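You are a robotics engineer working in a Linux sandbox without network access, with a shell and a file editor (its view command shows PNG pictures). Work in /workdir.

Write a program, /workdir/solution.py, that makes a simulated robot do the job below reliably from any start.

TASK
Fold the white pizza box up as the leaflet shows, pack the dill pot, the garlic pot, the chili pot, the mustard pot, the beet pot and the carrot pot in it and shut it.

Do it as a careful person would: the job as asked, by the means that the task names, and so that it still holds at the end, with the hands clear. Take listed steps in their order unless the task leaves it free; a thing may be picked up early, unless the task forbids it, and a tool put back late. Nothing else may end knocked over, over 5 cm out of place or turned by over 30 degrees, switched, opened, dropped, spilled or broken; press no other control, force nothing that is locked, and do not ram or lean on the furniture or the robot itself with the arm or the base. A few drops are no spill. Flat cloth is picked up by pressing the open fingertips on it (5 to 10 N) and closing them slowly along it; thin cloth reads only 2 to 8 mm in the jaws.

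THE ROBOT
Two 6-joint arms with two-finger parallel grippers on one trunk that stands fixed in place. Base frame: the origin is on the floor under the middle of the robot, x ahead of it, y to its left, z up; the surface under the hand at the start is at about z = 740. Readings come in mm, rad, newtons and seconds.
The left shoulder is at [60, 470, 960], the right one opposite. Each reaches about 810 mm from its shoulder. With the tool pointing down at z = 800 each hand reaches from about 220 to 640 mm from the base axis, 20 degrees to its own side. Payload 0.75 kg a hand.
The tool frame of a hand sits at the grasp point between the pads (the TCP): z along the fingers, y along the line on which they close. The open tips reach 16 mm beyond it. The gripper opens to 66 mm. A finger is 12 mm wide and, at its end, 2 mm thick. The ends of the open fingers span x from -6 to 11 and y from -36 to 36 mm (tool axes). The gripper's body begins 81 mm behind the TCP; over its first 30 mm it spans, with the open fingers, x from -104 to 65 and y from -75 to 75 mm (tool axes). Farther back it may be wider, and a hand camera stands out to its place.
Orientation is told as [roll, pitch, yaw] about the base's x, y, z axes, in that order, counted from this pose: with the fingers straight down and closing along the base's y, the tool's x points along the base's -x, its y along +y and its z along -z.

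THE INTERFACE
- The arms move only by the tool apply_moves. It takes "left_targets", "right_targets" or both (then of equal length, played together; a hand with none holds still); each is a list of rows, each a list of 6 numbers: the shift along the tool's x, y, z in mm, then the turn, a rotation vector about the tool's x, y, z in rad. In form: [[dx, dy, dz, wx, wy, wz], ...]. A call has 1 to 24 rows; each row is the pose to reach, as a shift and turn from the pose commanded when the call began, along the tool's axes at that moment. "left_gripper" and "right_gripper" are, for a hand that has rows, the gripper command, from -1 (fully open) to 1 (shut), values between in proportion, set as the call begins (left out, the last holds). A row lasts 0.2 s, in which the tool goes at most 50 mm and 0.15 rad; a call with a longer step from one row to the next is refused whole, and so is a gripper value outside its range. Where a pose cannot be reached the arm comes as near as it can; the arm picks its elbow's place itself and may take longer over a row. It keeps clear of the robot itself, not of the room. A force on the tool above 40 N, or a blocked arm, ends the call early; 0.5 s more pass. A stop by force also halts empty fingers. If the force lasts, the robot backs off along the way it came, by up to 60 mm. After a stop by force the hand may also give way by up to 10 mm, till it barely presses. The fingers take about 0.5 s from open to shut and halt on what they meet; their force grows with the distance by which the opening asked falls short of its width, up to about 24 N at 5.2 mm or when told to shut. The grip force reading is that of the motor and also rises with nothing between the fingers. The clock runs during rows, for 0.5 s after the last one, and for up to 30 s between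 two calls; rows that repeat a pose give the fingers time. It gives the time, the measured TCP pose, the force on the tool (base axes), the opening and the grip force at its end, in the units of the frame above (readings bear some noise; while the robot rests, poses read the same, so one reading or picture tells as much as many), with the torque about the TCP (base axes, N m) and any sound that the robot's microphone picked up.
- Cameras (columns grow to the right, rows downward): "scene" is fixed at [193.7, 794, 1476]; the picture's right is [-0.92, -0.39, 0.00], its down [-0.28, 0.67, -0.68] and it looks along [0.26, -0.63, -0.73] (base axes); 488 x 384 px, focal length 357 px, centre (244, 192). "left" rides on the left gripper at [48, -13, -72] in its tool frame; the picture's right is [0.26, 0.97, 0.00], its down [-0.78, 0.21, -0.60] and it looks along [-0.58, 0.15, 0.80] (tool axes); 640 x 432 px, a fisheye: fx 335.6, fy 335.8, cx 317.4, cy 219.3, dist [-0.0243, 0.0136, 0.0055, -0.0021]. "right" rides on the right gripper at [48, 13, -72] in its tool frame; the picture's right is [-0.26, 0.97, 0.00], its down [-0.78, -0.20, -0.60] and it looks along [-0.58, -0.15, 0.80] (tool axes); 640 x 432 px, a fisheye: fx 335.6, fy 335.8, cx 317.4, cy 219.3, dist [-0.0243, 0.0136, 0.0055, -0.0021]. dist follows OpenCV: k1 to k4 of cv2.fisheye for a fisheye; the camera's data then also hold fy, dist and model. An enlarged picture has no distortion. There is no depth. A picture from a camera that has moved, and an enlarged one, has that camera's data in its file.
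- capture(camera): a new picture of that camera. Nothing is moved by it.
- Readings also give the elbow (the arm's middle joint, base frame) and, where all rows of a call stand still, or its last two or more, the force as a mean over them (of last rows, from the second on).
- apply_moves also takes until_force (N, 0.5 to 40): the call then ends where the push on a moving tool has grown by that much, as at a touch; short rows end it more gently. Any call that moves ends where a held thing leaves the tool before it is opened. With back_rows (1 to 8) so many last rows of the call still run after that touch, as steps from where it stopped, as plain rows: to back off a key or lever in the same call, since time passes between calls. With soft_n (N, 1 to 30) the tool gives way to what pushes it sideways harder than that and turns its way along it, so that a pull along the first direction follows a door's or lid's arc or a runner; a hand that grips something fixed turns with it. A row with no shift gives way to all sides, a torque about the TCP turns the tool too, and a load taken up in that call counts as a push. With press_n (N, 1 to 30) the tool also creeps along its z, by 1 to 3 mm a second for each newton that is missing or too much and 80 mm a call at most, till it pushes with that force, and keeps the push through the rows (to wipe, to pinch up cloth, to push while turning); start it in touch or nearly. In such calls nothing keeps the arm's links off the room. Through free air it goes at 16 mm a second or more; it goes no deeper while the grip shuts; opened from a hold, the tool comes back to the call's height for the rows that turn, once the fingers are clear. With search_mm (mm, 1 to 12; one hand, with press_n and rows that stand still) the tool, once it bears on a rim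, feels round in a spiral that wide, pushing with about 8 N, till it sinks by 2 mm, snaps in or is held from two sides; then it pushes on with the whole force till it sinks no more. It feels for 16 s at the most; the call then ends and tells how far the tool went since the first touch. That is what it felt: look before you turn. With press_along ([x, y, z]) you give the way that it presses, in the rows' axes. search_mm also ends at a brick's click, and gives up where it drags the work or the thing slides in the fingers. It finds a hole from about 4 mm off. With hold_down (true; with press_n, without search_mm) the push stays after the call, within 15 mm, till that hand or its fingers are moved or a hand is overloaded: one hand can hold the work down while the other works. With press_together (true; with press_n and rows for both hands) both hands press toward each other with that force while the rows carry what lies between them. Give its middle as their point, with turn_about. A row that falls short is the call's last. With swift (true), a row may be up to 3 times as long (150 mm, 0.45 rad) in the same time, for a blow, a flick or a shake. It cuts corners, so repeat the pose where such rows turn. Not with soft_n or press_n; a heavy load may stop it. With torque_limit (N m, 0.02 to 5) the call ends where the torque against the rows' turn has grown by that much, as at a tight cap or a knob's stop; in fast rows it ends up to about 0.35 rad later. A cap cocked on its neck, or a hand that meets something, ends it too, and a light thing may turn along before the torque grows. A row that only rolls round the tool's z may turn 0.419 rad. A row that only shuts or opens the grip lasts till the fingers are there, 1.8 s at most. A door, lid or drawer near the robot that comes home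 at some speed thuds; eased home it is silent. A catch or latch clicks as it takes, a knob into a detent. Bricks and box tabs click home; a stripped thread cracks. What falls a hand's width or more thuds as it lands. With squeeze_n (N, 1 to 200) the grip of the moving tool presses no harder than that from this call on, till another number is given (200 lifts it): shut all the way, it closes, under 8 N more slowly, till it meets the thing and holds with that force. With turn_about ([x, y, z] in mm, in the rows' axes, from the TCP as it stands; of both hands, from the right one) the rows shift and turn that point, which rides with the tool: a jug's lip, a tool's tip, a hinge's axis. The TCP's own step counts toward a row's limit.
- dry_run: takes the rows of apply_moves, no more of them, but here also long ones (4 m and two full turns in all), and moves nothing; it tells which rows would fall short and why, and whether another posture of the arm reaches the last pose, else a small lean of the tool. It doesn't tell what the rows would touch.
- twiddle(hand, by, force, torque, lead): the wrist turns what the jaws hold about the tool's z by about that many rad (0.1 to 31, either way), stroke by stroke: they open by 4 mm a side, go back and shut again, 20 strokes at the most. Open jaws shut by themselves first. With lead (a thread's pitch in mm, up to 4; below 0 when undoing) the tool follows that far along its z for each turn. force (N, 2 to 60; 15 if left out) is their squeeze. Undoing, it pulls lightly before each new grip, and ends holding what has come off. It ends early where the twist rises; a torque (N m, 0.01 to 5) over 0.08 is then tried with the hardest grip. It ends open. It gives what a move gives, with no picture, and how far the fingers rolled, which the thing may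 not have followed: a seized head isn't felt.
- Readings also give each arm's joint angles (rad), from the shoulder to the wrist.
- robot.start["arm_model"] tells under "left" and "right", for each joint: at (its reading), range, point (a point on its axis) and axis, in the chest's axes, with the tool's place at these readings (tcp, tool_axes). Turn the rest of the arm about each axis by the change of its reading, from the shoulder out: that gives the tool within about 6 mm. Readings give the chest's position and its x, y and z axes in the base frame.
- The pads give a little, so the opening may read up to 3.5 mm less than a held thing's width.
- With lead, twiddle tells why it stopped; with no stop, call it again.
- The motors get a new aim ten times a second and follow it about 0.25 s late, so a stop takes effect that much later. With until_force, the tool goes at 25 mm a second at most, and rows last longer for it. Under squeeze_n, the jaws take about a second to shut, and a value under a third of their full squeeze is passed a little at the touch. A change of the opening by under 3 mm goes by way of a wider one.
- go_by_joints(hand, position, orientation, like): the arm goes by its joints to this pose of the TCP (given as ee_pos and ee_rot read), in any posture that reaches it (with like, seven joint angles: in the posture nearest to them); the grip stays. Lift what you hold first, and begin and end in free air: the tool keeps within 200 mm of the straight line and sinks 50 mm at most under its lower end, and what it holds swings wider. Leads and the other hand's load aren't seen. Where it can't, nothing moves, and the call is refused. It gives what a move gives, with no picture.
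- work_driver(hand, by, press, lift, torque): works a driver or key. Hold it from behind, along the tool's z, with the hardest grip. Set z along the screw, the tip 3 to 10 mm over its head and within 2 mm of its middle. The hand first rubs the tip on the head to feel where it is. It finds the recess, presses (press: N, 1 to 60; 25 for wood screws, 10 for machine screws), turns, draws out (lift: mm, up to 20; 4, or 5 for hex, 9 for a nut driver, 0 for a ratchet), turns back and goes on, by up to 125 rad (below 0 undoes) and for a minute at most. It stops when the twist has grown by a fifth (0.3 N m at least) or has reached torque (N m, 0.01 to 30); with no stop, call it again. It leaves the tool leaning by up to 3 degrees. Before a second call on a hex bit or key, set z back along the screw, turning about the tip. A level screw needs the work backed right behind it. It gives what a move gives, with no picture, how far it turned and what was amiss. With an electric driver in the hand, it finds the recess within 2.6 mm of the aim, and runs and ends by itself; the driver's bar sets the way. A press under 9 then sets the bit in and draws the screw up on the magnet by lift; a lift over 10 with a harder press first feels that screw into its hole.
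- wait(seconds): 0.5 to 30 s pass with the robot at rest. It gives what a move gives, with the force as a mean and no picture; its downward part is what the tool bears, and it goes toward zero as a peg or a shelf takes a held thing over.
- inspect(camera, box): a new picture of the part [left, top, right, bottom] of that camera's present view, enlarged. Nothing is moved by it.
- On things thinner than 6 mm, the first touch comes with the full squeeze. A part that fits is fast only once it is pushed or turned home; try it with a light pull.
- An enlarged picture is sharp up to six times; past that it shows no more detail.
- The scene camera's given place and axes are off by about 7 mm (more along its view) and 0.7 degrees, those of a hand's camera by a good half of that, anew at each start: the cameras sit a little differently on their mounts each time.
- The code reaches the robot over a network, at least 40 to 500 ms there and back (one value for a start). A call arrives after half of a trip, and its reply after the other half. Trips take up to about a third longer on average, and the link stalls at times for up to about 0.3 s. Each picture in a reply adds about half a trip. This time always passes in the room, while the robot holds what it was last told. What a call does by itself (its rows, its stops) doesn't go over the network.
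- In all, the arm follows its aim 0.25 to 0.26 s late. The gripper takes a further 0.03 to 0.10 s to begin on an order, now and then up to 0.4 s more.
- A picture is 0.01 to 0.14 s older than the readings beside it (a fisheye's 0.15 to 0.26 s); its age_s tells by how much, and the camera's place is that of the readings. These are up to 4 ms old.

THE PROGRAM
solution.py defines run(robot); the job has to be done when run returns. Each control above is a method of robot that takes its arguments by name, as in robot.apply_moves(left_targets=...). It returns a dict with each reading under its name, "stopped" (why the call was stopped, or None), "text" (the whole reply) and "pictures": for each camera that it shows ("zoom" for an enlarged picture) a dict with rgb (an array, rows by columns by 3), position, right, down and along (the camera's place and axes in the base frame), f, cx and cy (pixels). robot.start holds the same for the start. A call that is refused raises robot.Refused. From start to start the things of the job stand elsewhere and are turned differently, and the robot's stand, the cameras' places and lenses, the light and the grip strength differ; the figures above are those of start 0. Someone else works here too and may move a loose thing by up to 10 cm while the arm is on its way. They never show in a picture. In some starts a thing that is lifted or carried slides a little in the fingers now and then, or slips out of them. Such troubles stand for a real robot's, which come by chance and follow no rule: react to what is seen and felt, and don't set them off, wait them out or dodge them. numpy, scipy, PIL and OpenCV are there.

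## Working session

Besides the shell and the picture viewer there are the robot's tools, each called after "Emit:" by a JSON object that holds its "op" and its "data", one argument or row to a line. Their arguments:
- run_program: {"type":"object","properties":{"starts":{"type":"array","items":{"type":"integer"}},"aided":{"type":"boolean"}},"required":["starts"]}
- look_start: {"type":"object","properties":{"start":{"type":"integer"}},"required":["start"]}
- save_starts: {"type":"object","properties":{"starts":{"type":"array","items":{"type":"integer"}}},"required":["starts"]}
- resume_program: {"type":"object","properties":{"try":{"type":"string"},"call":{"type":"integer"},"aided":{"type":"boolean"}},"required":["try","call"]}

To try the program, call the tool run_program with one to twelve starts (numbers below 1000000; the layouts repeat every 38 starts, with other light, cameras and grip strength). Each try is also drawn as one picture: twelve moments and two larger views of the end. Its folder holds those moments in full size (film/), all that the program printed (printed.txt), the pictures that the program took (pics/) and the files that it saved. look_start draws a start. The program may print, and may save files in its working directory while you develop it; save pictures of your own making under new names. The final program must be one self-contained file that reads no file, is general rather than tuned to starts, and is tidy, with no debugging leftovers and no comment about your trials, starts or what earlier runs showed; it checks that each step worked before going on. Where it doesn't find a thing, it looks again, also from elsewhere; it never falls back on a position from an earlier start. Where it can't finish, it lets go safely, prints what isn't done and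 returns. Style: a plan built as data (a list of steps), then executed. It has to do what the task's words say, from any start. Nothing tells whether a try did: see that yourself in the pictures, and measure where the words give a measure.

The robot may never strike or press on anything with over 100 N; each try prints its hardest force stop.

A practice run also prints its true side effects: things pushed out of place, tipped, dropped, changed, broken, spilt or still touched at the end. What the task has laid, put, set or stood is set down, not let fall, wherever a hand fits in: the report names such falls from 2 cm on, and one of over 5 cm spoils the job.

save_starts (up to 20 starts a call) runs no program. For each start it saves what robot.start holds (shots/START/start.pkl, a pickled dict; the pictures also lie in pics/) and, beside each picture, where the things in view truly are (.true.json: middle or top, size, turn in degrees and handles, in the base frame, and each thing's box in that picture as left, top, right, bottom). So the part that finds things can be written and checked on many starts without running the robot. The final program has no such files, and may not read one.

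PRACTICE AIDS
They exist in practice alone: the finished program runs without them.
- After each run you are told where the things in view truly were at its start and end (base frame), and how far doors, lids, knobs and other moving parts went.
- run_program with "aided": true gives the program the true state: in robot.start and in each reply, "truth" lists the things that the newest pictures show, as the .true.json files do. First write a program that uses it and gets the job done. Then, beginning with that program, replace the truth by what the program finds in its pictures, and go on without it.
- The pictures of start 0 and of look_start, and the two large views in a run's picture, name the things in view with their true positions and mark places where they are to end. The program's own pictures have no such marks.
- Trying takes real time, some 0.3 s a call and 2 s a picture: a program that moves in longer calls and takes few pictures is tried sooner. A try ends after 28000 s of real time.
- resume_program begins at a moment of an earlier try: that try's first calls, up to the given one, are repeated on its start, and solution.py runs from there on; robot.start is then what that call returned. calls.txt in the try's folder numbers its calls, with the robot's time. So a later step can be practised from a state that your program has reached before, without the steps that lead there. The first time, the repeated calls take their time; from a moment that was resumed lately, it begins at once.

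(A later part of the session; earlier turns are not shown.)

Emit:
{"op": "run_program", "data": {
  "starts": [110,111,112,113,114,115,116,117,118,119,120,121]
}}

```text
start 110: the program ran to its end; ended at 3424 s after 1873 calls; force stops 2, the hardest at 40 N; side effects: none; picture: runs/071_start110/film.png
truly, at the start (base frame, mm): white pizza box middle [464.0, 158.0, 741.0], turned -7.0 degrees; dill pot middle [372.0, -181.0, 752.0], turned 20.0 degrees; white pizza box inside top [464.0, 160.0, 743.0], turned -7.0 degrees; garlic pot middle [383.0, -260.0, 752.0], turned 27.0 degrees; chili pot middle [521.0, -215.0, 752.0], turned 172.0 degrees; mustard pot middle [289.0, -91.0, 752.0], turned -41.0 degrees; beet pot middle [558.0, -126.0, 752.0], turned -165.0 degrees; carrot pot middle [595.0, -243.0, 752.0], turned -148.0 degrees; wiper cage middle [340.0, -390.0, 768.0], turned -70.0 degrees; white pizza box left front ear middle [339.0, 56.0, 741.0], turned to -0.0 degrees (shut 90.0, open 0.0); spouted bowl middle [499.0, -460.0, 773.0], turned -90.0 degrees; white pizza box left side middle [354.0, 173.0, 741.0], turned to 0.0 degrees (shut 90.0, open 0.0); white pizza box wall top middle [445.0, 16.0, 741.0], turned to -0.0 degrees (shut 90.0, open 0.0); white pizza box front wall middle [449.0, 44.0, 741.0], turned to -0.0 degrees (shut 90.0, open 0.0); white pizza box inner wall middle [442.0, -10.0, 741.0], turned to 0.0 degrees (shut 90.0, open 0.0); cone sieve middle [330.0, -515.0, 769.0], turned -90.0 degrees
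truly, at the end (base frame, mm): white pizza box middle [413.0, 204.0, 741.0], turned -5.0 degrees; white pizza box inside top [413.0, 206.0, 743.0], turned -5.0 degrees; wiper cage middle [340.0, -390.0, 768.0], turned -70.0 degrees; white pizza box back wall middle [421.0, 297.0, 766.0], turned to 87.5 degrees (shut 90.0, open 0.0); white pizza box lid middle [414.0, 211.0, 786.0], turned to 94.7 degrees (shut 90.0, open 0.0); white pizza box left lid wing middle [332.0, 216.0, 767.0], turned to 92.0 degrees (shut 90.0, open 0.0); white pizza box left side middle [327.0, 212.0, 766.0], turned to 89.6 degrees (shut 90.0, open 0.0); white pizza box wall top middle [405.0, 116.0, 790.0], turned to 88.1 degrees (shut 90.0, open 0.0); cone sieve middle [330.0, -515.0, 769.0], turned -90.0 degrees; white pizza box right side middle [499.0, 197.0, 766.0], turned to 89.6 degrees (shut 90.0, open 0.0); white pizza box inner wall middle [406.0, 120.0, 766.0], turned to 91.1 degrees (shut 90.0, open 0.0); white pizza box front wall middle [405.0, 113.0, 766.0], turned to 89.4 degrees (shut 90.0, open 0.0); spouted bowl middle [499.0, -460.0, 773.0], turned -90.0 degrees; flat lid middle [314.0, 592.0, 764.0], turned -85.0 degrees; flat lid middle [395.0, 598.0, 764.0], turned -85.0 degrees; screw band middle [483.0, 585.0, 747.0], turned -88.0 degrees
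truly, parts that move: white pizza box left front ear turns from 90 (shut) to 0 (open) degrees: -0 at the start, -14.6 to 129.8 on the way, 89.9 at the end; white pizza box left side turns from 90 (shut) to 0 (open) degrees: 0 at the start, 0 to 141.6 on the way, 89.6 at the end; white pizza box wall top turns from 90 (shut) to 0 (open) degrees: -0 at the start, -1.1 to 91.4 on the way, 88.1 at the end; white pizza box front wall turns from 90 (shut) to 0 (open) degrees: -0 at the start, -0.3 to 96.4 on the way, 89.4 at the end; white pizza box inner wall turns from 90 (shut) to 0 (open) degrees: 0 at the start, -0.6 to 143.4 on the way, 91.1 at the end; white pizza box left back ear turns from 90 (shut) to 0 (open) degrees: 0 at the start, -14.6 to 150.9 on the way, 89.4 at the end; white pizza box back wall turns from 90 (shut) to 0 (open) degrees: -0 at the start, -0.6 to 87.5 on the way, 87.5 at the end; white pizza box left lid wing turns from 90 (shut) to 0 (open) degrees: 0 at the start, 0 to 154.8 on the way, 92 at the end
Not yet done: pack the six pots
Not yet done: pack the six pots
Not yet done: pack the six pots
Not yet done: pack the six pots
Not yet done: pack the six pots
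Not yet done: pack the six pots
The box is folded, packed and shut.

start 111: the program ran to its end; ended at 2959 s after 1723 calls; force stops 3, the hardest at 40 N; side effects: none; picture: runs/071_start111/film.png
truly, at the start (base frame, mm): white pizza box middle [482.0, 101.0, 741.0], turned -6.0 degrees; dill pot middle [636.0, -288.0, 752.0], turned -56.0 degrees; white pizza box inside top [483.0, 103.0, 743.0], turned -6.0 degrees; garlic pot middle [509.0, -135.0, 752.0], turned -61.0 degrees; chili pot middle [404.0, -170.0, 752.0], turned -174.0 degrees; mustard pot middle [601.0, -213.0, 752.0], turned 162.0 degrees; beet pot middle [317.0, -73.0, 752.0], turned -174.0 degrees; carrot pot middle [485.0, -236.0, 752.0], turned -174.0 degrees; wiper cage middle [390.0, -390.0, 768.0], turned -70.0 degrees; white pizza box left side middle [372.0, 112.0, 741.0], turned to 0.0 degrees (shut 90.0, open 0.0); spouted bowl middle [549.0, -460.0, 773.0], turned -90.0 degrees; white pizza box left front ear middle [361.0, -5.0, 741.0], turned to -0.0 degrees (shut 90.0, open 0.0); cone sieve middle [380.0, -515.0, 769.0], turned -90.0 degrees; white pizza box inner wall middle [465.0, -68.0, 741.0], turned to 0.0 degrees (shut 90.0, open 0.0); white pizza box left back ear middle [384.0, 227.0, 741.0], turned to 0.0 degrees (shut 90.0, open 0.0); white pizza box wall top middle [468.0, -41.0, 741.0], turned to -0.0 degrees (shut 90.0, open 0.0)
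truly, at the end (base frame, mm): white pizza box middle [409.0, 201.0, 741.0], turned -7.0 degrees; white pizza box inside top [409.0, 203.0, 743.0], turned -7.0 degrees; white pizza box left back ear middle [360.0, 296.0, 766.0], turned to 89.4 degrees (shut 90.0, open 0.0); wiper cage middle [390.0, -390.0, 768.0], turned -70.0 degrees; white pizza box lid middle [409.0, 208.0, 786.0], turned to 94.7 degrees (shut 90.0, open 0.0); white pizza box back wall middle [420.0, 293.0, 766.0], turned to 87.5 degrees (shut 90.0, open 0.0); white pizza box left lid wing middle [328.0, 216.0, 767.0], turned to 92.4 degrees (shut 90.0, open 0.0); white pizza box left side middle [322.0, 212.0, 766.0], turned to 89.6 degrees (shut 90.0, open 0.0); white pizza box wall top middle [398.0, 113.0, 790.0], turned to 84.2 degrees (shut 90.0, open 0.0); cone sieve middle [380.0, -515.0, 769.0], turned -90.0 degrees; white pizza box right side middle [495.0, 191.0, 766.0], turned to 89.6 degrees (shut 90.0, open 0.0); white pizza box inner wall middle [398.0, 117.0, 767.0], turned to 94.9 degrees (shut 90.0, open 0.0); white pizza box front wall middle [397.0, 110.0, 766.0], turned to 89.4 degrees (shut 90.0, open 0.0); spouted bowl middle [549.0, -460.0, 773.0], turned -90.0 degrees; flat lid middle [358.0, 589.0, 764.0], turned -92.0 degrees; flat lid middle [441.0, 587.0, 764.0], turned -93.0 degrees
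truly, parts that move: white pizza box left side turns from 90 (shut) to 0 (open) degrees: 0 at the start, 0 to 144.2 on the way, 89.6 at the end; white pizza box left front ear turns from 90 (shut) to 0 (open) degrees: -0 at the start, -22.8 to 135.2 on the way, 89.6 at the end; white pizza box inner wall turns from 90 (shut) to 0 (open) degrees: 0 at the start, -0.1 to 143.2 on the way, 94.9 at the end; white pizza box left back ear turns from 90 (shut) to 0 (open) degrees: 0 at the start, -22.7 to 150.2 on the way, 89.4 at the end; white pizza box wall top turns from 90 (shut) to 0 (open) degrees: -0 at the start, -0.7 to 86.9 on the way, 84.2 at the end; white pizza box back wall turns from 90 (shut) to 0 (open) degrees: -0 at the start, -0.5 to 87.5 on the way, 87.5 at the end; white pizza box right back ear turns from 90 (shut) to 0 (open) degrees: 0 at the start, -10.8 to 154.2 on the way, 89.6 at the end; white pizza box right side turns from 90 (shut) to 0 (open) degrees: 0 at the start, 0 to 139.7 on the way, 89.6 at the end
Trouble (pack the six pots): the chili pot is not in the fingers
The box is folded, packed and shut.

start 112: the program ran to its end; ended at 2973 s after 1698 calls; force stops 5, the hardest at 40 N; side effects: none; picture: runs/071_start112/film.png
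truly, at the start (base frame, mm): white pizza box middle [353.0, 254.0, 741.0], turned -3.0 degrees; dill pot middle [495.0, -227.0, 752.0], turned -125.0 degrees; white pizza box inside top [353.0, 256.0, 743.0], turned -3.0 degrees; garlic pot middle [356.0, -121.0, 752.0], turned 116.0 degrees; chili pot middle [377.0, -25.0, 752.0], turned 114.0 degrees; mustard pot middle [557.0, 166.0, 752.0], turned 3.0 degrees; beet pot middle [621.0, -88.0, 752.0], turned -102.0 degrees; carrot pot middle [512.0, -42.0, 752.0], turned -84.0 degrees; white pizza box front wall middle [346.0, 138.0, 741.0], turned to -0.0 degrees (shut 90.0, open 0.0); white pizza box left side middle [242.0, 261.0, 741.0], turned to 0.0 degrees (shut 90.0, open 0.0); white pizza box right side middle [463.0, 247.0, 741.0], turned to 0.0 degrees (shut 90.0, open 0.0); white pizza box wall top middle [344.0, 111.0, 741.0], turned to -0.0 degrees (shut 90.0, open 0.0); white pizza box back wall middle [360.0, 370.0, 741.0], turned to -0.0 degrees (shut 90.0, open 0.0); white pizza box left front ear middle [236.0, 143.0, 741.0], turned to -0.0 degrees (shut 90.0, open 0.0); white pizza box right front ear middle [456.0, 130.0, 741.0], turned to -0.0 degrees (shut 90.0, open 0.0); white pizza box inner wall middle [343.0, 84.0, 741.0], turned to 0.0 degrees (shut 90.0, open 0.0)
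truly, at the end (base frame, mm): white pizza box middle [412.0, 201.0, 741.0], turned -5.0 degrees; white pizza box inside top [412.0, 203.0, 743.0], turned -5.0 degrees; wiper cage middle [340.0, -290.0, 768.0], turned -70.0 degrees; white pizza box left back ear middle [360.0, 295.0, 766.0], turned to 89.5 degrees (shut 90.0, open 0.0); cone sieve middle [330.0, -415.0, 769.0], turned -90.0 degrees; white pizza box back wall middle [420.0, 294.0, 766.0], turned to 87.5 degrees (shut 90.0, open 0.0); white pizza box lid middle [412.0, 208.0, 786.0], turned to 94.7 degrees (shut 90.0, open 0.0); white pizza box left lid wing middle [331.0, 213.0, 767.0], turned to 91.4 degrees (shut 90.0, open 0.0); white pizza box left side middle [325.0, 209.0, 766.0], turned to 89.6 degrees (shut 90.0, open 0.0); spouted bowl middle [499.0, -370.0, 773.0], turned -90.0 degrees; white pizza box wall top middle [404.0, 113.0, 790.0], turned to 87.2 degrees (shut 90.0, open 0.0); white pizza box right side middle [498.0, 193.0, 766.0], turned to 89.6 degrees (shut 90.0, open 0.0); white pizza box inner wall middle [404.0, 117.0, 766.0], turned to 91.9 degrees (shut 90.0, open 0.0); orange seal ring middle [300.0, -513.0, 744.0], turned -90.0 degrees; white pizza box front wall middle [403.0, 110.0, 766.0], turned to 89.4 degrees (shut 90.0, open 0.0); strainer stand middle [460.0, -575.0, 793.0], turned -90.0 degrees
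truly, parts that move: white pizza box front wall turns from 90 (shut) to 0 (open) degrees: -0 at the start, -0.3 to 92.2 on the way, 89.4 at the end; white pizza box left side turns from 90 (shut) to 0 (open) degrees: 0 at the start, 0 to 141.1 on the way, 89.6 at the end; white pizza box right side turns from 90 (shut) to 0 (open) degrees: 0 at the start, 0 to 141.3 on the way, 89.6 at the end; white pizza box wall top turns from 90 (shut) to 0 (open) degrees: -0 at the start, -0.6 to 90.2 on the way, 87.2 at the end; white pizza box back wall turns from 90 (shut) to 0 (open) degrees: -0 at the start, -0.6 to 87.5 on the way, 87.5 at the end; white pizza box left front ear turns from 90 (shut) to 0 (open) degrees: -0 at the start, -13.8 to 135.5 on the way, 89.6 at the end; white pizza box right front ear turns from 90 (shut) to 0 (open) degrees: -0 at the start, -14.1 to 135.2 on the way, 89.6 at the end; white pizza box inner wall turns from 90 (shut) to 0 (open) degrees: 0 at the start, -0.1 to 141.6 on the way, 91.9 at the end
The box is folded, packed and shut.

start 113: the program ran to its end; ended at 3347 s after 1678 calls; force stops 2, the hardest at 40 N; side effects: none; picture: runs/071_start113/film.png
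truly, at the start (base frame, mm): white pizza box middle [417.0, 246.0, 741.0], turned -25.0 degrees; dill pot middle [581.0, 114.0, 752.0], turned 112.0 degrees; white pizza box inside top [418.0, 248.0, 743.0], turned -25.0 degrees; garlic pot middle [372.0, -98.0, 752.0], turned 135.0 degrees; chili pot middle [389.0, -11.0, 752.0], turned 24.0 degrees; mustard pot middle [447.0, -171.0, 752.0], turned -34.0 degrees; beet pot middle [280.0, 22.0, 752.0], turned -165.0 degrees; carrot pot middle [474.0, -91.0, 752.0], turned -82.0 degrees; wiper cage middle [340.0, -240.0, 768.0], turned -70.0 degrees; white pizza box inner wall middle [344.0, 93.0, 741.0], turned to 0.0 degrees (shut 90.0, open 0.0); white pizza box left side middle [318.0, 294.0, 741.0], turned to 0.0 degrees (shut 90.0, open 0.0); white pizza box front wall middle [368.0, 142.0, 741.0], turned to -0.0 degrees (shut 90.0, open 0.0); white pizza box left front ear middle [267.0, 188.0, 741.0], turned to -0.0 degrees (shut 90.0, open 0.0); white pizza box wall top middle [356.0, 117.0, 741.0], turned to -0.0 degrees (shut 90.0, open 0.0); white pizza box right front ear middle [467.0, 93.0, 741.0], turned to -0.0 degrees (shut 90.0, open 0.0); white pizza box right side middle [517.0, 199.0, 741.0], turned to 0.0 degrees (shut 90.0, open 0.0)
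truly, at the end (base frame, mm): white pizza box middle [404.0, 205.0, 741.0], turned -5.0 degrees; white pizza box inside top [405.0, 207.0, 743.0], turned -5.0 degrees; white pizza box left back ear middle [353.0, 298.0, 766.0], turned to 89.4 degrees (shut 90.0, open 0.0); cone sieve middle [330.0, -365.0, 769.0], turned -90.0 degrees; wiper cage middle [340.0, -240.0, 768.0], turned -70.0 degrees; white pizza box lid middle [405.0, 212.0, 786.0], turned to 94.7 degrees (shut 90.0, open 0.0); white pizza box back wall middle [413.0, 297.0, 766.0], turned to 87.5 degrees (shut 90.0, open 0.0); white pizza box left lid wing middle [324.0, 217.0, 767.0], turned to 91.7 degrees (shut 90.0, open 0.0); white pizza box left side middle [318.0, 213.0, 766.0], turned to 89.6 degrees (shut 90.0, open 0.0); orange seal ring middle [300.0, -463.0, 744.0], turned -90.0 degrees; spouted bowl middle [499.0, -310.0, 773.0], turned -90.0 degrees; white pizza box wall top middle [396.0, 117.0, 790.0], turned to 88.0 degrees (shut 90.0, open 0.0); white pizza box right side middle [491.0, 197.0, 766.0], turned to 89.6 degrees (shut 90.0, open 0.0); white pizza box inner wall middle [397.0, 120.0, 766.0], turned to 91.2 degrees (shut 90.0, open 0.0); white pizza box front wall middle [396.0, 113.0, 766.0], turned to 89.4 degrees (shut 90.0, open 0.0); strainer stand middle [460.0, -525.0, 793.0], turned -90.0 degrees
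truly, parts that move: white pizza box inner wall turns from 90 (shut) to 0 (open) degrees: 0 at the start, -0.8 to 133.7 on the way, 91.2 at the end; white pizza box left side turns from 90 (shut) to 0 (open) degrees: 0 at the start, 0 to 142.2 on the way, 89.6 at the end; white pizza box front wall turns from 90 (shut) to 0 (open) degrees: -0 at the start, -2.6 to 90.6 on the way, 89.4 at the end; white pizza box left front ear turns from 90 (shut) to 0 (open) degrees: -0 at the start, -17.3 to 132.3 on the way, 89.6 at the end; white pizza box wall top turns from 90 (shut) to 0 (open) degrees: -0 at the start, -0.4 to 90.6 on the way, 88 at the end; white pizza box right front ear turns from 90 (shut) to 0 (open) degrees: -0 at the start, -11.1 to 133.2 on the way, 89.6 at the end; white pizza box right side turns from 90 (shut) to 0 (open) degrees: 0 at the start, 0 to 139.9 on the way, 89.6 at the end; white pizza box back wall turns from 90 (shut) to 0 (open) degrees: -0 at the start, -0.4 to 87.5 on the way, 87.5 at the end
The box is folded, packed and shut.

start 114: the program ran to its end; ended at 2718 s after 1653 calls; force stops 1, the hardest at 40 N; side effects: none; picture: runs/071_start114/film.png
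truly, at the start (base frame, mm): white pizza box middle [423.0, 197.0, 741.0], turned 7.0 degrees; dill pot middle [425.0, -51.0, 752.0], turned 105.0 degrees; white pizza box inside top [423.0, 199.0, 743.0], turned 7.0 degrees; garlic pot middle [358.0, -179.0, 752.0], turned -7.0 degrees; chili pot middle [356.0, -94.0, 752.0], turned -106.0 degrees; mustard pot middle [282.0, 0.0, 752.0], turned 179.0 degrees; beet pot middle [525.0, -36.0, 752.0], turned -108.0 degrees; carrot pot middle [501.0, -117.0, 752.0], turned -89.0 degrees; wiper cage middle [340.0, -290.0, 768.0], turned -70.0 degrees; white pizza box left side middle [313.0, 184.0, 741.0], turned to 0.0 degrees (shut 90.0, open 0.0); spouted bowl middle [499.0, -360.0, 773.0], turned -90.0 degrees; white pizza box left front ear middle [328.0, 67.0, 741.0], turned to -0.0 degrees (shut 90.0, open 0.0); cone sieve middle [330.0, -415.0, 769.0], turned -90.0 degrees; white pizza box inner wall middle [444.0, 29.0, 741.0], turned to 0.0 degrees (shut 90.0, open 0.0); white pizza box left back ear middle [299.0, 298.0, 741.0], turned to 0.0 degrees (shut 90.0, open 0.0); white pizza box front wall middle [437.0, 82.0, 741.0], turned to -0.0 degrees (shut 90.0, open 0.0)
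truly, at the end (base frame, mm): white pizza box middle [416.0, 214.0, 741.0], turned -6.0 degrees; white pizza box inside top [416.0, 215.0, 743.0], turned -6.0 degrees; white pizza box left back ear middle [366.0, 308.0, 766.0], turned to 89.6 degrees (shut 90.0, open 0.0); wiper cage middle [340.0, -290.0, 768.0], turned -70.0 degrees; white pizza box lid middle [417.0, 221.0, 786.0], turned to 94.6 degrees (shut 90.0, open 0.0); white pizza box back wall middle [425.0, 306.0, 766.0], turned to 87.6 degrees (shut 90.0, open 0.0); white pizza box left lid wing middle [335.0, 226.0, 767.0], turned to 91.9 degrees (shut 90.0, open 0.0); cone sieve middle [330.0, -415.0, 769.0], turned -90.0 degrees; white pizza box left side middle [330.0, 222.0, 766.0], turned to 89.6 degrees (shut 90.0, open 0.0); spouted bowl middle [499.0, -360.0, 773.0], turned -90.0 degrees; white pizza box wall top middle [407.0, 126.0, 790.0], turned to 88.0 degrees (shut 90.0, open 0.0); white pizza box right side middle [502.0, 205.0, 766.0], turned to 89.6 degrees (shut 90.0, open 0.0); white pizza box inner wall middle [408.0, 129.0, 766.0], turned to 91.2 degrees (shut 90.0, open 0.0); white pizza box front wall middle [407.0, 122.0, 766.0], turned to 89.4 degrees (shut 90.0, open 0.0); orange seal ring middle [300.0, -513.0, 744.0], turned -90.0 degrees; strainer stand middle [460.0, -575.0, 793.0], turned -90.0 degrees
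truly, parts that move: white pizza box left side turns from 90 (shut) to 0 (open) degrees: 0 at the start, 0 to 140 on the way, 89.6 at the end; white pizza box left front ear turns from 90 (shut) to 0 (open) degrees: -0 at the start, -11.4 to 129.3 on the way, 89.6 at the end; white pizza box inner wall turns from 90 (shut) to 0 (open) degrees: 0 at the start, -0.2 to 136.9 on the way, 91.2 at the end; white pizza box left back ear turns from 90 (shut) to 0 (open) degrees: 0 at the start, -11.4 to 151 on the way, 89.6 at the end; white pizza box front wall turns from 90 (shut) to 0 (open) degrees: -0 at the start, -1.9 to 94.6 on the way, 89.4 at the end; white pizza box back wall turns from 90 (shut) to 0 (open) degrees: -0 at the start, -0.5 to 87.6 on the way, 87.6 at the end; white pizza box left lid wing turns from 90 (shut) to 0 (open) degrees: 0 at the start, 0 to 154.8 on the way, 91.9 at the end; white pizza box lid turns from 90 (shut) to 0 (open) degrees: 0 at the start, -0.3 to 94.6 on the way, 94.6 at the end
The box is folded, packed and shut.

start 115: the program ran to its end; ended at 3036 s after 1777 calls; force stops 2, the hardest at 41 N; side effects: none; picture: runs/071_start115/film.png
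truly, at the start (base frame, mm): white pizza box middle [365.0, 83.0, 741.0], turned -9.0 degrees; dill pot middle [380.0, -170.0, 752.0], turned -157.0 degrees; white pizza box inside top [365.0, 84.0, 743.0], turned -9.0 degrees; garlic pot middle [344.0, -246.0, 752.0], turned 35.0 degrees; chili pot middle [504.0, -217.0, 752.0], turned -103.0 degrees; mustard pot middle [599.0, -216.0, 752.0], turned 95.0 degrees; beet pot middle [533.0, -145.0, 752.0], turned 32.0 degrees; carrot pot middle [569.0, -303.0, 752.0], turned -164.0 degrees; wiper cage middle [340.0, -390.0, 768.0], turned -70.0 degrees; white pizza box left front ear middle [238.0, -17.0, 741.0], turned to -0.0 degrees (shut 90.0, open 0.0); white pizza box front wall middle [347.0, -32.0, 741.0], turned to -0.0 degrees (shut 90.0, open 0.0); white pizza box left side middle [255.0, 99.0, 741.0], turned to 0.0 degrees (shut 90.0, open 0.0); white pizza box wall top middle [343.0, -59.0, 741.0], turned to -0.0 degrees (shut 90.0, open 0.0); white pizza box inner wall middle [339.0, -85.0, 741.0], turned to 0.0 degrees (shut 90.0, open 0.0); cone sieve middle [330.0, -515.0, 769.0], turned -90.0 degrees; spouted bowl middle [499.0, -460.0, 773.0], turned -90.0 degrees
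truly, at the end (base frame, mm): white pizza box middle [405.0, 200.0, 741.0], turned -5.0 degrees; white pizza box inside top [405.0, 201.0, 743.0], turned -5.0 degrees; white pizza box left back ear middle [353.0, 293.0, 766.0], turned to 89.4 degrees (shut 90.0, open 0.0); wiper cage middle [340.0, -390.0, 768.0], turned -70.0 degrees; white pizza box back wall middle [413.0, 292.0, 766.0], turned to 87.5 degrees (shut 90.0, open 0.0); white pizza box lid middle [406.0, 207.0, 786.0], turned to 94.7 degrees (shut 90.0, open 0.0); white pizza box left lid wing middle [324.0, 211.0, 767.0], turned to 91.5 degrees (shut 90.0, open 0.0); white pizza box left side middle [319.0, 207.0, 766.0], turned to 89.6 degrees (shut 90.0, open 0.0); white pizza box wall top middle [398.0, 111.0, 789.0], turned to 90.6 degrees (shut 90.0, open 0.0); cone sieve middle [330.0, -515.0, 769.0], turned -90.0 degrees; white pizza box right lid wing middle [488.0, 197.0, 767.0], turned to 88.5 degrees (shut 90.0, open 0.0); white pizza box right side middle [491.0, 192.0, 766.0], turned to 89.6 degrees (shut 90.0, open 0.0); white pizza box inner wall middle [398.0, 115.0, 766.0], turned to 88.5 degrees (shut 90.0, open 0.0); white pizza box front wall middle [397.0, 108.0, 766.0], turned to 89.4 degrees (shut 90.0, open 0.0); spouted bowl middle [499.0, -460.0, 773.0], turned -90.0 degrees; orange seal ring middle [300.0, -613.0, 744.0], turned -90.0 degrees
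truly, parts that move: white pizza box left front ear turns from 90 (shut) to 0 (open) degrees: -0 at the start, -17.4 to 128.6 on the way, 89.6 at the end; white pizza box front wall turns from 90 (shut) to 0 (open) degrees: -0 at the start, -2.9 to 90.6 on the way, 89.4 at the end; white pizza box left side turns from 90 (shut) to 0 (open) degrees: 0 at the start, 0 to 142.3 on the way, 89.6 at the end; white pizza box wall top turns from 90 (shut) to 0 (open) degrees: -0 at the start, -0.7 to 93.4 on the way, 90.6 at the end; white pizza box inner wall turns from 90 (shut) to 0 (open) degrees: 0 at the start, -0.1 to 135.6 on the way, 88.5 at the end; white pizza box left back ear turns from 90 (shut) to 0 (open) degrees: 0 at the start, -17.3 to 147.6 on the way, 89.4 at the end; white pizza box back wall turns from 90 (shut) to 0 (open) degrees: -0 at the start, -0.4 to 87.5 on the way, 87.5 at the end; white pizza box left lid wing turns from 90 (shut) to 0 (open) degrees: 0 at the start, 0 to 154.2 on the way, 91.5 at the end
Not yet done: fold up the lid flap
The box is folded, packed and shut.

start 116: the program ran to its end; ended at 3014 s after 1809 calls; force stops 3, the hardest at 40 N; side effects: none; picture: runs/071_start116/film.png
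truly, at the start (base frame, mm): white pizza box middle [450.0, 200.0, 741.0], turned 12.0 degrees; dill pot middle [543.0, -179.0, 752.0], turned -167.0 degrees; white pizza box inside top [450.0, 201.0, 743.0], turned 12.0 degrees; garlic pot middle [303.0, -129.0, 752.0], turned -79.0 degrees; chili pot middle [376.0, -115.0, 752.0], turned -143.0 degrees; mustard pot middle [559.0, -22.0, 752.0], turned 11.0 degrees; beet pot middle [467.0, -102.0, 752.0], turned -42.0 degrees; carrot pot middle [664.0, -156.0, 752.0], turned -134.0 degrees; white pizza box left front ear middle [367.0, 61.0, 741.0], turned to -0.0 degrees (shut 90.0, open 0.0); white pizza box front wall middle [475.0, 87.0, 741.0], turned to -0.0 degrees (shut 90.0, open 0.0); white pizza box left side middle [342.0, 176.0, 741.0], turned to 0.0 degrees (shut 90.0, open 0.0); white pizza box wall top middle [481.0, 60.0, 741.0], turned to -0.0 degrees (shut 90.0, open 0.0); white pizza box inner wall middle [487.0, 33.0, 741.0], turned to 0.0 degrees (shut 90.0, open 0.0); juice cup middle [360.0, -660.0, 767.0], turned -90.0 degrees; white pizza box right front ear middle [583.0, 108.0, 741.0], turned to -0.0 degrees (shut 90.0, open 0.0); white pizza box left back ear middle [318.0, 289.0, 741.0], turned to 0.0 degrees (shut 90.0, open 0.0)
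truly, at the end (base frame, mm): white pizza box middle [402.0, 209.0, 741.0], turned -4.0 degrees; white pizza box inside top [402.0, 210.0, 743.0], turned -4.0 degrees; white pizza box left back ear middle [348.0, 301.0, 766.0], turned to 89.4 degrees (shut 90.0, open 0.0); cone sieve middle [380.0, -365.0, 769.0], turned -90.0 degrees; white pizza box lid middle [403.0, 216.0, 786.0], turned to 94.7 degrees (shut 90.0, open 0.0); white pizza box back wall middle [408.0, 301.0, 766.0], turned to 87.5 degrees (shut 90.0, open 0.0); wiper cage middle [390.0, -240.0, 768.0], turned -70.0 degrees; white pizza box left lid wing middle [321.0, 219.0, 767.0], turned to 90.7 degrees (shut 90.0, open 0.0); white pizza box left side middle [316.0, 214.0, 766.0], turned to 89.6 degrees (shut 90.0, open 0.0); orange seal ring middle [350.0, -463.0, 744.0], turned -90.0 degrees; white pizza box wall top middle [397.0, 120.0, 790.0], turned to 88.2 degrees (shut 90.0, open 0.0); white pizza box right side middle [489.0, 203.0, 766.0], turned to 89.6 degrees (shut 90.0, open 0.0); white pizza box inner wall middle [397.0, 124.0, 766.0], turned to 90.9 degrees (shut 90.0, open 0.0); white pizza box front wall middle [397.0, 117.0, 766.0], turned to 89.4 degrees (shut 90.0, open 0.0); spouted bowl middle [550.0, -322.0, 773.0], turned -91.0 degrees; strainer stand middle [510.0, -525.0, 793.0], turned -90.0 degrees
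truly, parts that move: white pizza box left front ear turns from 90 (shut) to 0 (open) degrees: -0 at the start, -13.2 to 133.1 on the way, 89.6 at the end; white pizza box front wall turns from 90 (shut) to 0 (open) degrees: -0 at the start, -0.4 to 95.8 on the way, 89.4 at the end; white pizza box left side turns from 90 (shut) to 0 (open) degrees: 0 at the start, 0 to 140.9 on the way, 89.6 at the end; white pizza box wall top turns from 90 (shut) to 0 (open) degrees: -0 at the start, -0.5 to 91.1 on the way, 88.2 at the end; white pizza box inner wall turns from 90 (shut) to 0 (open) degrees: 0 at the start, -0.1 to 143.1 on the way, 90.9 at the end; white pizza box right front ear turns from 90 (shut) to 0 (open) degrees: -0 at the start, -13.2 to 134.8 on the way, 89.6 at the end; white pizza box left back ear turns from 90 (shut) to 0 (open) degrees: 0 at the start, -13.2 to 151.6 on the way, 89.4 at the end; white pizza box back wall turns from 90 (shut) to 0 (open) degrees: -0 at the start, -0.5 to 87.5 on the way, 87.5 at the end
Trouble (pack the six pots): the mustard pot is not in the fingers
The box is folded, packed and shut.

start 117: the program ran to its end; ended at 3066 s after 1760 calls; force stops 5, the hardest at 40 N; side effects: none; picture: runs/071_start117/film.png
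truly, at the start (base frame, mm): white pizza box middle [389.0, 238.0, 741.0], turned -17.0 degrees; dill pot middle [342.0, -158.0, 752.0], turned 105.0 degrees; white pizza box inside top [389.0, 239.0, 743.0], turned -17.0 degrees; garlic pot middle [525.0, -147.0, 752.0], turned 70.0 degrees; chili pot middle [346.0, -62.0, 752.0], turned -174.0 degrees; mustard pot middle [291.0, 14.0, 752.0], turned 156.0 degrees; beet pot middle [491.0, -23.0, 752.0], turned 28.0 degrees; carrot pot middle [493.0, -231.0, 752.0], turned -162.0 degrees; wiper cage middle [340.0, -290.0, 768.0], turned -70.0 degrees; white pizza box wall top middle [347.0, 101.0, 741.0], turned to -0.0 degrees (shut 90.0, open 0.0); white pizza box front wall middle [355.0, 127.0, 741.0], turned to -0.0 degrees (shut 90.0, open 0.0); white pizza box inner wall middle [340.0, 75.0, 741.0], turned to 0.0 degrees (shut 90.0, open 0.0); white pizza box left front ear middle [249.0, 157.0, 741.0], turned to -0.0 degrees (shut 90.0, open 0.0); white pizza box right front ear middle [461.0, 93.0, 741.0], turned to -0.0 degrees (shut 90.0, open 0.0); white pizza box left side middle [283.0, 270.0, 741.0], turned to 0.0 degrees (shut 90.0, open 0.0); white pizza box right side middle [495.0, 206.0, 741.0], turned to 0.0 degrees (shut 90.0, open 0.0)
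truly, at the end (base frame, mm): white pizza box middle [388.0, 143.0, 741.0], turned -9.0 degrees; dill pot middle [435.0, 104.0, 755.0], turned 165.0 degrees; white pizza box inside top [388.0, 145.0, 743.0], turned -9.0 degrees; garlic pot middle [384.0, 111.0, 755.0], turned 142.0 degrees; chili pot middle [393.0, 181.0, 755.0], turned -120.0 degrees; mustard pot middle [448.0, 171.0, 755.0], turned -155.0 degrees; beet pot middle [344.0, 185.0, 755.0], turned 91.0 degrees; carrot pot middle [332.0, 119.0, 755.0], turned -99.0 degrees; white pizza box lid flap middle [418.0, 344.0, 937.0], turned to 73.2 degrees (shut 90.0, open 0.0); white pizza box left lid wing middle [331.0, 311.0, 861.0], turned to 92.8 degrees (shut 90.0, open 0.0); white pizza box lid middle [414.0, 313.0, 848.0], turned to 15.3 degrees (shut 90.0, open 0.0); white pizza box right lid wing middle [493.0, 287.0, 861.0], turned to 89.2 degrees (shut 90.0, open 0.0); wiper cage middle [340.0, -290.0, 768.0], turned -70.0 degrees; white pizza box left back ear middle [342.0, 239.0, 766.0], turned to 90.0 degrees (shut 90.0, open 0.0); cone sieve middle [330.0, -415.0, 769.0], turned -90.0 degrees; white pizza box back wall middle [404.0, 251.0, 758.0], turned to 43.3 degrees (shut 90.0, open 0.0)
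truly, parts that move: white pizza box wall top turns from 90 (shut) to 0 (open) degrees: -0 at the start, -0.3 to 91.7 on the way, 89 at the end; white pizza box front wall turns from 90 (shut) to 0 (open) degrees: -0 at the start, -1.7 to 90.6 on the way, 89.4 at the end; white pizza box inner wall turns from 90 (shut) to 0 (open) degrees: 0 at the start, -0.1 to 138.3 on the way, 90.1 at the end; white pizza box left front ear turns from 90 (shut) to 0 (open) degrees: -0 at the start, -18.6 to 135.5 on the way, 89.6 at the end; white pizza box right front ear turns from 90 (shut) to 0 (open) degrees: -0 at the start, -12.3 to 137.2 on the way, 89.6 at the end; white pizza box left side turns from 90 (shut) to 0 (open) degrees: 0 at the start, 0 to 142.7 on the way, 89.1 at the end; white pizza box right side turns from 90 (shut) to 0 (open) degrees: 0 at the start, 0 to 140.4 on the way, 89.1 at the end; white pizza box left back ear turns from 90 (shut) to 0 (open) degrees: 0 at the start, -18.6 to 151.4 on the way, 90 at the end
Trouble (shut the lid): the box cannot be made out
Trouble (shut the lid): the box cannot be made out
Trouble (shut the lid): the box cannot be made out
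Trouble (shut the lid): the box cannot be made out
Trouble (shut the lid): the box cannot be made out
Trouble (shut the lid): the box cannot be made out
Not done: shut the lid

start 118: the program ran to its end; ended at 3145 s after 1718 calls; force stops 1, the hardest at 40 N; side effects: none; picture: runs/071_start118/film.png
truly, at the start (base frame, mm): white pizza box middle [418.0, 157.0, 741.0], turned 16.0 degrees; dill pot middle [409.0, -115.0, 752.0], turned -77.0 degrees; white pizza box inside top [417.0, 159.0, 743.0], turned 16.0 degrees; garlic pot middle [504.0, -96.0, 752.0], turned -161.0 degrees; chili pot middle [320.0, -151.0, 752.0], turned -91.0 degrees; mustard pot middle [612.0, -154.0, 752.0], turned 38.0 degrees; beet pot middle [408.0, -213.0, 752.0], turned 72.0 degrees; carrot pot middle [632.0, -269.0, 752.0], turned -69.0 degrees; white pizza box left side middle [311.0, 128.0, 741.0], turned to 0.0 degrees (shut 90.0, open 0.0); white pizza box left front ear middle [343.0, 14.0, 741.0], turned to -0.0 degrees (shut 90.0, open 0.0); white pizza box left back ear middle [280.0, 239.0, 741.0], turned to 0.0 degrees (shut 90.0, open 0.0); wiper cage middle [390.0, -340.0, 768.0], turned -70.0 degrees; white pizza box front wall middle [449.0, 46.0, 741.0], turned to -0.0 degrees (shut 90.0, open 0.0); white pizza box wall top middle [457.0, 20.0, 741.0], turned to -0.0 degrees (shut 90.0, open 0.0); white pizza box back wall middle [387.0, 269.0, 741.0], turned to -0.0 degrees (shut 90.0, open 0.0); white pizza box inner wall middle [464.0, -6.0, 741.0], turned to 0.0 degrees (shut 90.0, open 0.0)
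truly, at the end (base frame, mm): white pizza box middle [404.0, 207.0, 741.0], turned -3.0 degrees; white pizza box inside top [404.0, 209.0, 743.0], turned -3.0 degrees; white pizza box left back ear middle [349.0, 299.0, 766.0], turned to 89.4 degrees (shut 90.0, open 0.0); wiper cage middle [390.0, -340.0, 768.0], turned -70.0 degrees; white pizza box back wall middle [409.0, 300.0, 766.0], turned to 87.5 degrees (shut 90.0, open 0.0); white pizza box lid middle [404.0, 214.0, 786.0], turned to 94.7 degrees (shut 90.0, open 0.0); white pizza box left lid wing middle [323.0, 217.0, 767.0], turned to 92.5 degrees (shut 90.0, open 0.0); white pizza box left side middle [317.0, 212.0, 766.0], turned to 89.6 degrees (shut 90.0, open 0.0); cone sieve middle [380.0, -465.0, 769.0], turned -90.0 degrees; white pizza box wall top middle [398.0, 119.0, 790.0], turned to 87.9 degrees (shut 90.0, open 0.0); white pizza box right side middle [490.0, 202.0, 766.0], turned to 89.6 degrees (shut 90.0, open 0.0); white pizza box inner wall middle [399.0, 123.0, 766.0], turned to 91.2 degrees (shut 90.0, open 0.0); white pizza box front wall middle [398.0, 116.0, 766.0], turned to 89.4 degrees (shut 90.0, open 0.0); spouted bowl middle [549.0, -410.0, 773.0], turned -90.0 degrees; orange seal ring middle [350.0, -563.0, 744.0], turned -90.0 degrees; flat lid middle [358.0, 628.0, 764.0], turned -91.0 degrees
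truly, parts that move: white pizza box left side turns from 90 (shut) to 0 (open) degrees: 0 at the start, 0 to 141.5 on the way, 89.6 at the end; white pizza box left front ear turns from 90 (shut) to 0 (open) degrees: -0 at the start, -14.4 to 133.8 on the way, 89.6 at the end; white pizza box left back ear turns from 90 (shut) to 0 (open) degrees: 0 at the start, -14.4 to 150.1 on the way, 89.4 at the end; white pizza box front wall turns from 90 (shut) to 0 (open) degrees: -0 at the start, -0.4 to 90.6 on the way, 89.4 at the end; white pizza box wall top turns from 90 (shut) to 0 (open) degrees: -0 at the start, -1 to 90.8 on the way, 87.9 at the end; white pizza box back wall turns from 90 (shut) to 0 (open) degrees: -0 at the start, -0.5 to 87.5 on the way, 87.5 at the end; white pizza box inner wall turns from 90 (shut) to 0 (open) degrees: 0 at the start, -0.6 to 143 on the way, 91.2 at the end; white pizza box left lid wing turns from 90 (shut) to 0 (open) degrees: 0 at the start, 0 to 155.8 on the way, 92.5 at the end
Trouble (pack the six pots): the beet pot is not in the fingers
The box is folded, packed and shut.

start 119: the program ran to its end; ended at 3252 s after 1899 calls; force stops 1, the hardest at 40 N; side effects: none; picture: runs/071_start119/film.png
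truly, at the start (base frame, mm): white pizza box middle [485.0, 162.0, 741.0], turned 7.0 degrees; dill pot middle [519.0, -187.0, 752.0], turned 151.0 degrees; white pizza box inside top [485.0, 164.0, 743.0], turned 7.0 degrees; garlic pot middle [293.0, 108.0, 752.0], turned 29.0 degrees; chili pot middle [360.0, -79.0, 752.0], turned -64.0 degrees; mustard pot middle [409.0, -172.0, 752.0], turned -113.0 degrees; beet pot middle [290.0, -53.0, 752.0], turned -90.0 degrees; carrot pot middle [568.0, -81.0, 752.0], turned 109.0 degrees; white pizza box left back ear middle [362.0, 264.0, 741.0], turned to 0.0 degrees (shut 90.0, open 0.0); white pizza box left side middle [375.0, 149.0, 741.0], turned to 0.0 degrees (shut 90.0, open 0.0); white pizza box back wall middle [472.0, 277.0, 741.0], turned to -0.0 degrees (shut 90.0, open 0.0); white pizza box left lid wing middle [358.0, 378.0, 741.0], turned to 0.0 degrees (shut 90.0, open 0.0); white pizza box left front ear middle [389.0, 33.0, 741.0], turned to -0.0 degrees (shut 90.0, open 0.0); white pizza box lid middle [459.0, 387.0, 741.0], turned to 0.0 degrees (shut 90.0, open 0.0); white pizza box front wall middle [498.0, 47.0, 741.0], turned to -0.0 degrees (shut 90.0, open 0.0); white pizza box right back ear middle [581.0, 289.0, 741.0], turned to 0.0 degrees (shut 90.0, open 0.0)
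truly, at the end (base frame, mm): white pizza box middle [412.0, 209.0, 741.0], turned -4.0 degrees; white pizza box inside top [412.0, 211.0, 743.0], turned -4.0 degrees; wiper cage middle [340.0, -290.0, 768.0], turned -70.0 degrees; white pizza box left back ear middle [358.0, 301.0, 766.0], turned to 89.5 degrees (shut 90.0, open 0.0); cone sieve middle [330.0, -415.0, 769.0], turned -90.0 degrees; white pizza box lid middle [413.0, 216.0, 786.0], turned to 94.7 degrees (shut 90.0, open 0.0); white pizza box back wall middle [418.0, 302.0, 766.0], turned to 87.5 degrees (shut 90.0, open 0.0); white pizza box left lid wing middle [331.0, 219.0, 767.0], turned to 91.4 degrees (shut 90.0, open 0.0); white pizza box left side middle [326.0, 215.0, 766.0], turned to 89.6 degrees (shut 90.0, open 0.0); spouted bowl middle [499.0, -360.0, 773.0], turned -90.0 degrees; white pizza box wall top middle [406.0, 121.0, 790.0], turned to 87.6 degrees (shut 90.0, open 0.0); white pizza box right side middle [499.0, 203.0, 766.0], turned to 89.6 degrees (shut 90.0, open 0.0); white pizza box inner wall middle [406.0, 125.0, 766.0], turned to 91.5 degrees (shut 90.0, open 0.0); white pizza box front wall middle [406.0, 117.0, 766.0], turned to 89.4 degrees (shut 90.0, open 0.0); orange seal ring middle [300.0, -513.0, 744.0], turned -90.0 degrees; strainer stand middle [460.0, -575.0, 793.0], turned -90.0 degrees
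truly, parts that move: white pizza box left back ear turns from 90 (shut) to 0 (open) degrees: 0 at the start, -13.2 to 150.9 on the way, 89.5 at the end; white pizza box left side turns from 90 (shut) to 0 (open) degrees: 0 at the start, 0 to 140.9 on the way, 89.6 at the end; white pizza box back wall turns from 90 (shut) to 0 (open) degrees: -0 at the start, -0.7 to 87.5 on the way, 87.5 at the end; white pizza box left lid wing turns from 90 (shut) to 0 (open) degrees: 0 at the start, 0 to 154.1 on the way, 91.4 at the end; white pizza box left front ear turns from 90 (shut) to 0 (open) degrees: -0 at the start, -13.2 to 134.8 on the way, 89.7 at the end; white pizza box lid turns from 90 (shut) to 0 (open) degrees: 0 at the start, -1.5 to 94.7 on the way, 94.7 at the end; white pizza box front wall turns from 90 (shut) to 0 (open) degrees: -0 at the start, -2.1 to 90.6 on the way, 89.4 at the end; white pizza box right back ear turns from 90 (shut) to 0 (open) degrees: 0 at the start, -6.5 to 156.5 on the way, 89.6 at the end
Not yet done: pack the six pots
The box is folded, packed and shut.

start 120: the program ran to its end; ended at 2916 s after 1737 calls; force stops 5, the hardest at 40 N; side effects: none; picture: runs/071_start120/film.png
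truly, at the start (base frame, mm): white pizza box middle [400.0, 230.0, 741.0], turned 30.0 degrees; dill pot middle [326.0, -113.0, 752.0], turned -95.0 degrees; white pizza box inside top [399.0, 232.0, 743.0], turned 30.0 degrees; garlic pot middle [366.0, -3.0, 752.0], turned -114.0 degrees; chili pot middle [421.0, -131.0, 752.0], turned -146.0 degrees; mustard pot middle [527.0, 6.0, 752.0], turned -108.0 degrees; beet pot middle [543.0, -201.0, 752.0], turned -130.0 degrees; carrot pot middle [437.0, -33.0, 752.0], turned 167.0 degrees; wiper cage middle [340.0, -290.0, 768.0], turned -70.0 degrees; white pizza box left side middle [304.0, 174.0, 741.0], turned to 0.0 degrees (shut 90.0, open 0.0); white pizza box left front ear middle [364.0, 73.0, 741.0], turned to -0.0 degrees (shut 90.0, open 0.0); spouted bowl middle [499.0, -360.0, 773.0], turned -90.0 degrees; white pizza box left back ear middle [246.0, 274.0, 741.0], turned to 0.0 degrees (shut 90.0, open 0.0); white pizza box front wall middle [459.0, 131.0, 741.0], turned to -0.0 degrees (shut 90.0, open 0.0); cone sieve middle [330.0, -415.0, 769.0], turned -90.0 degrees; white pizza box wall top middle [472.0, 107.0, 741.0], turned to -0.0 degrees (shut 90.0, open 0.0)
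truly, at the end (base frame, mm): white pizza box middle [426.0, 212.0, 741.0], turned -5.0 degrees; white pizza box inside top [426.0, 214.0, 743.0], turned -5.0 degrees; white pizza box left back ear middle [374.0, 306.0, 766.0], turned to 89.4 degrees (shut 90.0, open 0.0); wiper cage middle [340.0, -290.0, 768.0], turned -70.0 degrees; white pizza box back wall middle [434.0, 305.0, 766.0], turned to 87.5 degrees (shut 90.0, open 0.0); white pizza box lid middle [427.0, 219.0, 786.0], turned to 94.7 degrees (shut 90.0, open 0.0); white pizza box left lid wing middle [346.0, 224.0, 767.0], turned to 93.9 degrees (shut 90.0, open 0.0); cone sieve middle [330.0, -415.0, 769.0], turned -90.0 degrees; white pizza box left side middle [340.0, 220.0, 766.0], turned to 89.6 degrees (shut 90.0, open 0.0); spouted bowl middle [499.0, -360.0, 773.0], turned -90.0 degrees; white pizza box wall top middle [419.0, 124.0, 790.0], turned to 86.7 degrees (shut 90.0, open 0.0); white pizza box right lid wing middle [508.0, 210.0, 767.0], turned to 89.9 degrees (shut 90.0, open 0.0); white pizza box right side middle [513.0, 205.0, 766.0], turned to 89.6 degrees (shut 90.0, open 0.0); white pizza box inner wall middle [419.0, 128.0, 766.0], turned to 92.5 degrees (shut 90.0, open 0.0); white pizza box front wall middle [419.0, 121.0, 766.0], turned to 89.4 degrees (shut 90.0, open 0.0); orange seal ring middle [300.0, -513.0, 744.0], turned -90.0 degrees
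truly, parts that move: white pizza box left side turns from 90 (shut) to 0 (open) degrees: 0 at the start, 0 to 141.4 on the way, 89.6 at the end; white pizza box left front ear turns from 90 (shut) to 0 (open) degrees: -0 at the start, -14.4 to 131.7 on the way, 89.6 at the end; white pizza box left back ear turns from 90 (shut) to 0 (open) degrees: 0 at the start, -14.4 to 148.7 on the way, 89.4 at the end; white pizza box front wall turns from 90 (shut) to 0 (open) degrees: -0 at the start, -0.5 to 90.6 on the way, 89.4 at the end; white pizza box wall top turns from 90 (shut) to 0 (open) degrees: -0 at the start, -1.8 to 89.5 on the way, 86.7 at the end; white pizza box back wall turns from 90 (shut) to 0 (open) degrees: -0 at the start, -0.5 to 87.5 on the way, 87.5 at the end; white pizza box lid turns from 90 (shut) to 0 (open) degrees: -0 at the start, -1.5 to 94.7 on the way, 94.7 at the end; white pizza box left lid wing turns from 90 (shut) to 0 (open) degrees: 0 at the start, 0 to 158.3 on the way, 93.9 at the end
The box is folded, packed and shut.

start 121: the program ran to its end; ended at 3213 s after 1732 calls; force stops 1, the hardest at 40 N; side effects: none; picture: runs/071_start121/film.png
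truly, at the start (base frame, mm): white pizza box middle [500.0, 340.0, 741.0], turned 33.0 degrees; dill pot middle [377.0, 94.0, 752.0], turned 72.0 degrees; white pizza box inside top [499.0, 341.0, 743.0], turned 33.0 degrees; garlic pot middle [524.0, -47.0, 752.0], turned -146.0 degrees; chili pot middle [401.0, -68.0, 752.0], turned 128.0 degrees; mustard pot middle [647.0, -106.0, 752.0], turned 47.0 degrees; beet pot middle [625.0, 79.0, 752.0], turned 31.0 degrees; carrot pot middle [479.0, 25.0, 752.0], turned -14.0 degrees; wiper cage middle [440.0, -190.0, 768.0], turned -70.0 degrees; cone sieve middle [430.0, -315.0, 769.0], turned -90.0 degrees; white pizza box left side middle [407.0, 279.0, 741.0], turned to 0.0 degrees (shut 90.0, open 0.0); white pizza box left front ear middle [471.0, 181.0, 741.0], turned to -0.0 degrees (shut 90.0, open 0.0); spouted bowl middle [599.0, -260.0, 773.0], turned -90.0 degrees; white pizza box left back ear middle [345.0, 376.0, 741.0], turned to 0.0 degrees (shut 90.0, open 0.0); white pizza box front wall middle [563.0, 242.0, 741.0], turned to -0.0 degrees (shut 90.0, open 0.0); white pizza box wall top middle [578.0, 219.0, 741.0], turned to -0.0 degrees (shut 90.0, open 0.0)
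truly, at the end (base frame, mm): white pizza box middle [411.0, 198.0, 741.0], turned -5.0 degrees; white pizza box inside top [411.0, 200.0, 743.0], turned -5.0 degrees; white pizza box left back ear middle [360.0, 292.0, 766.0], turned to 89.8 degrees (shut 90.0, open 0.0); white pizza box lid middle [412.0, 205.0, 787.0], turned to 94.3 degrees (shut 90.0, open 0.0); white pizza box back wall middle [420.0, 290.0, 766.0], turned to 87.5 degrees (shut 90.0, open 0.0); white pizza box left lid wing middle [330.0, 210.0, 768.0], turned to 90.8 degrees (shut 90.0, open 0.0); cone sieve middle [430.0, -315.0, 769.0], turned -90.0 degrees; white pizza box left side middle [325.0, 206.0, 766.0], turned to 89.6 degrees (shut 90.0, open 0.0); orange seal ring middle [400.0, -413.0, 744.0], turned -90.0 degrees; wiper cage middle [440.0, -190.0, 768.0], turned -70.0 degrees; white pizza box wall top middle [403.0, 110.0, 790.0], turned to 89.6 degrees (shut 90.0, open 0.0); white pizza box right side middle [498.0, 190.0, 766.0], turned to 89.6 degrees (shut 90.0, open 0.0); white pizza box inner wall middle [403.0, 114.0, 766.0], turned to 89.6 degrees (shut 90.0, open 0.0); white pizza box front wall middle [403.0, 107.0, 766.0], turned to 89.4 degrees (shut 90.0, open 0.0); spouted bowl middle [599.0, -262.0, 773.0], turned -90.0 degrees; strainer stand middle [560.0, -475.0, 793.0], turned -90.0 degrees
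truly, parts that move: white pizza box left side turns from 90 (shut) to 0 (open) degrees: 0 at the start, 0 to 142.2 on the way, 89.6 at the end; white pizza box left front ear turns from 90 (shut) to 0 (open) degrees: -0 at the start, -17.2 to 129.8 on the way, 89.6 at the end; white pizza box left back ear turns from 90 (shut) to 0 (open) degrees: 0 at the start, -17.2 to 151.3 on the way, 89.8 at the end; white pizza box front wall turns from 90 (shut) to 0 (open) degrees: -0 at the start, -0.3 to 91.2 on the way, 89.4 at the end; white pizza box wall top turns from 90 (shut) to 0 (open) degrees: -0 at the start, -0.7 to 92.6 on the way, 89.6 at the end; white pizza box back wall turns from 90 (shut) to 0 (open) degrees: -0 at the start, -0.5 to 87.5 on the way, 87.5 at the end; white pizza box left lid wing turns from 90 (shut) to 0 (open) degrees: 0 at the start, 0 to 153.2 on the way, 90.8 at the end; white pizza box lid turns from 90 (shut) to 0 (open) degrees: -0 at the start, -1.5 to 94.3 on the way, 94.3 at the end
The box is folded, packed and shut.
```

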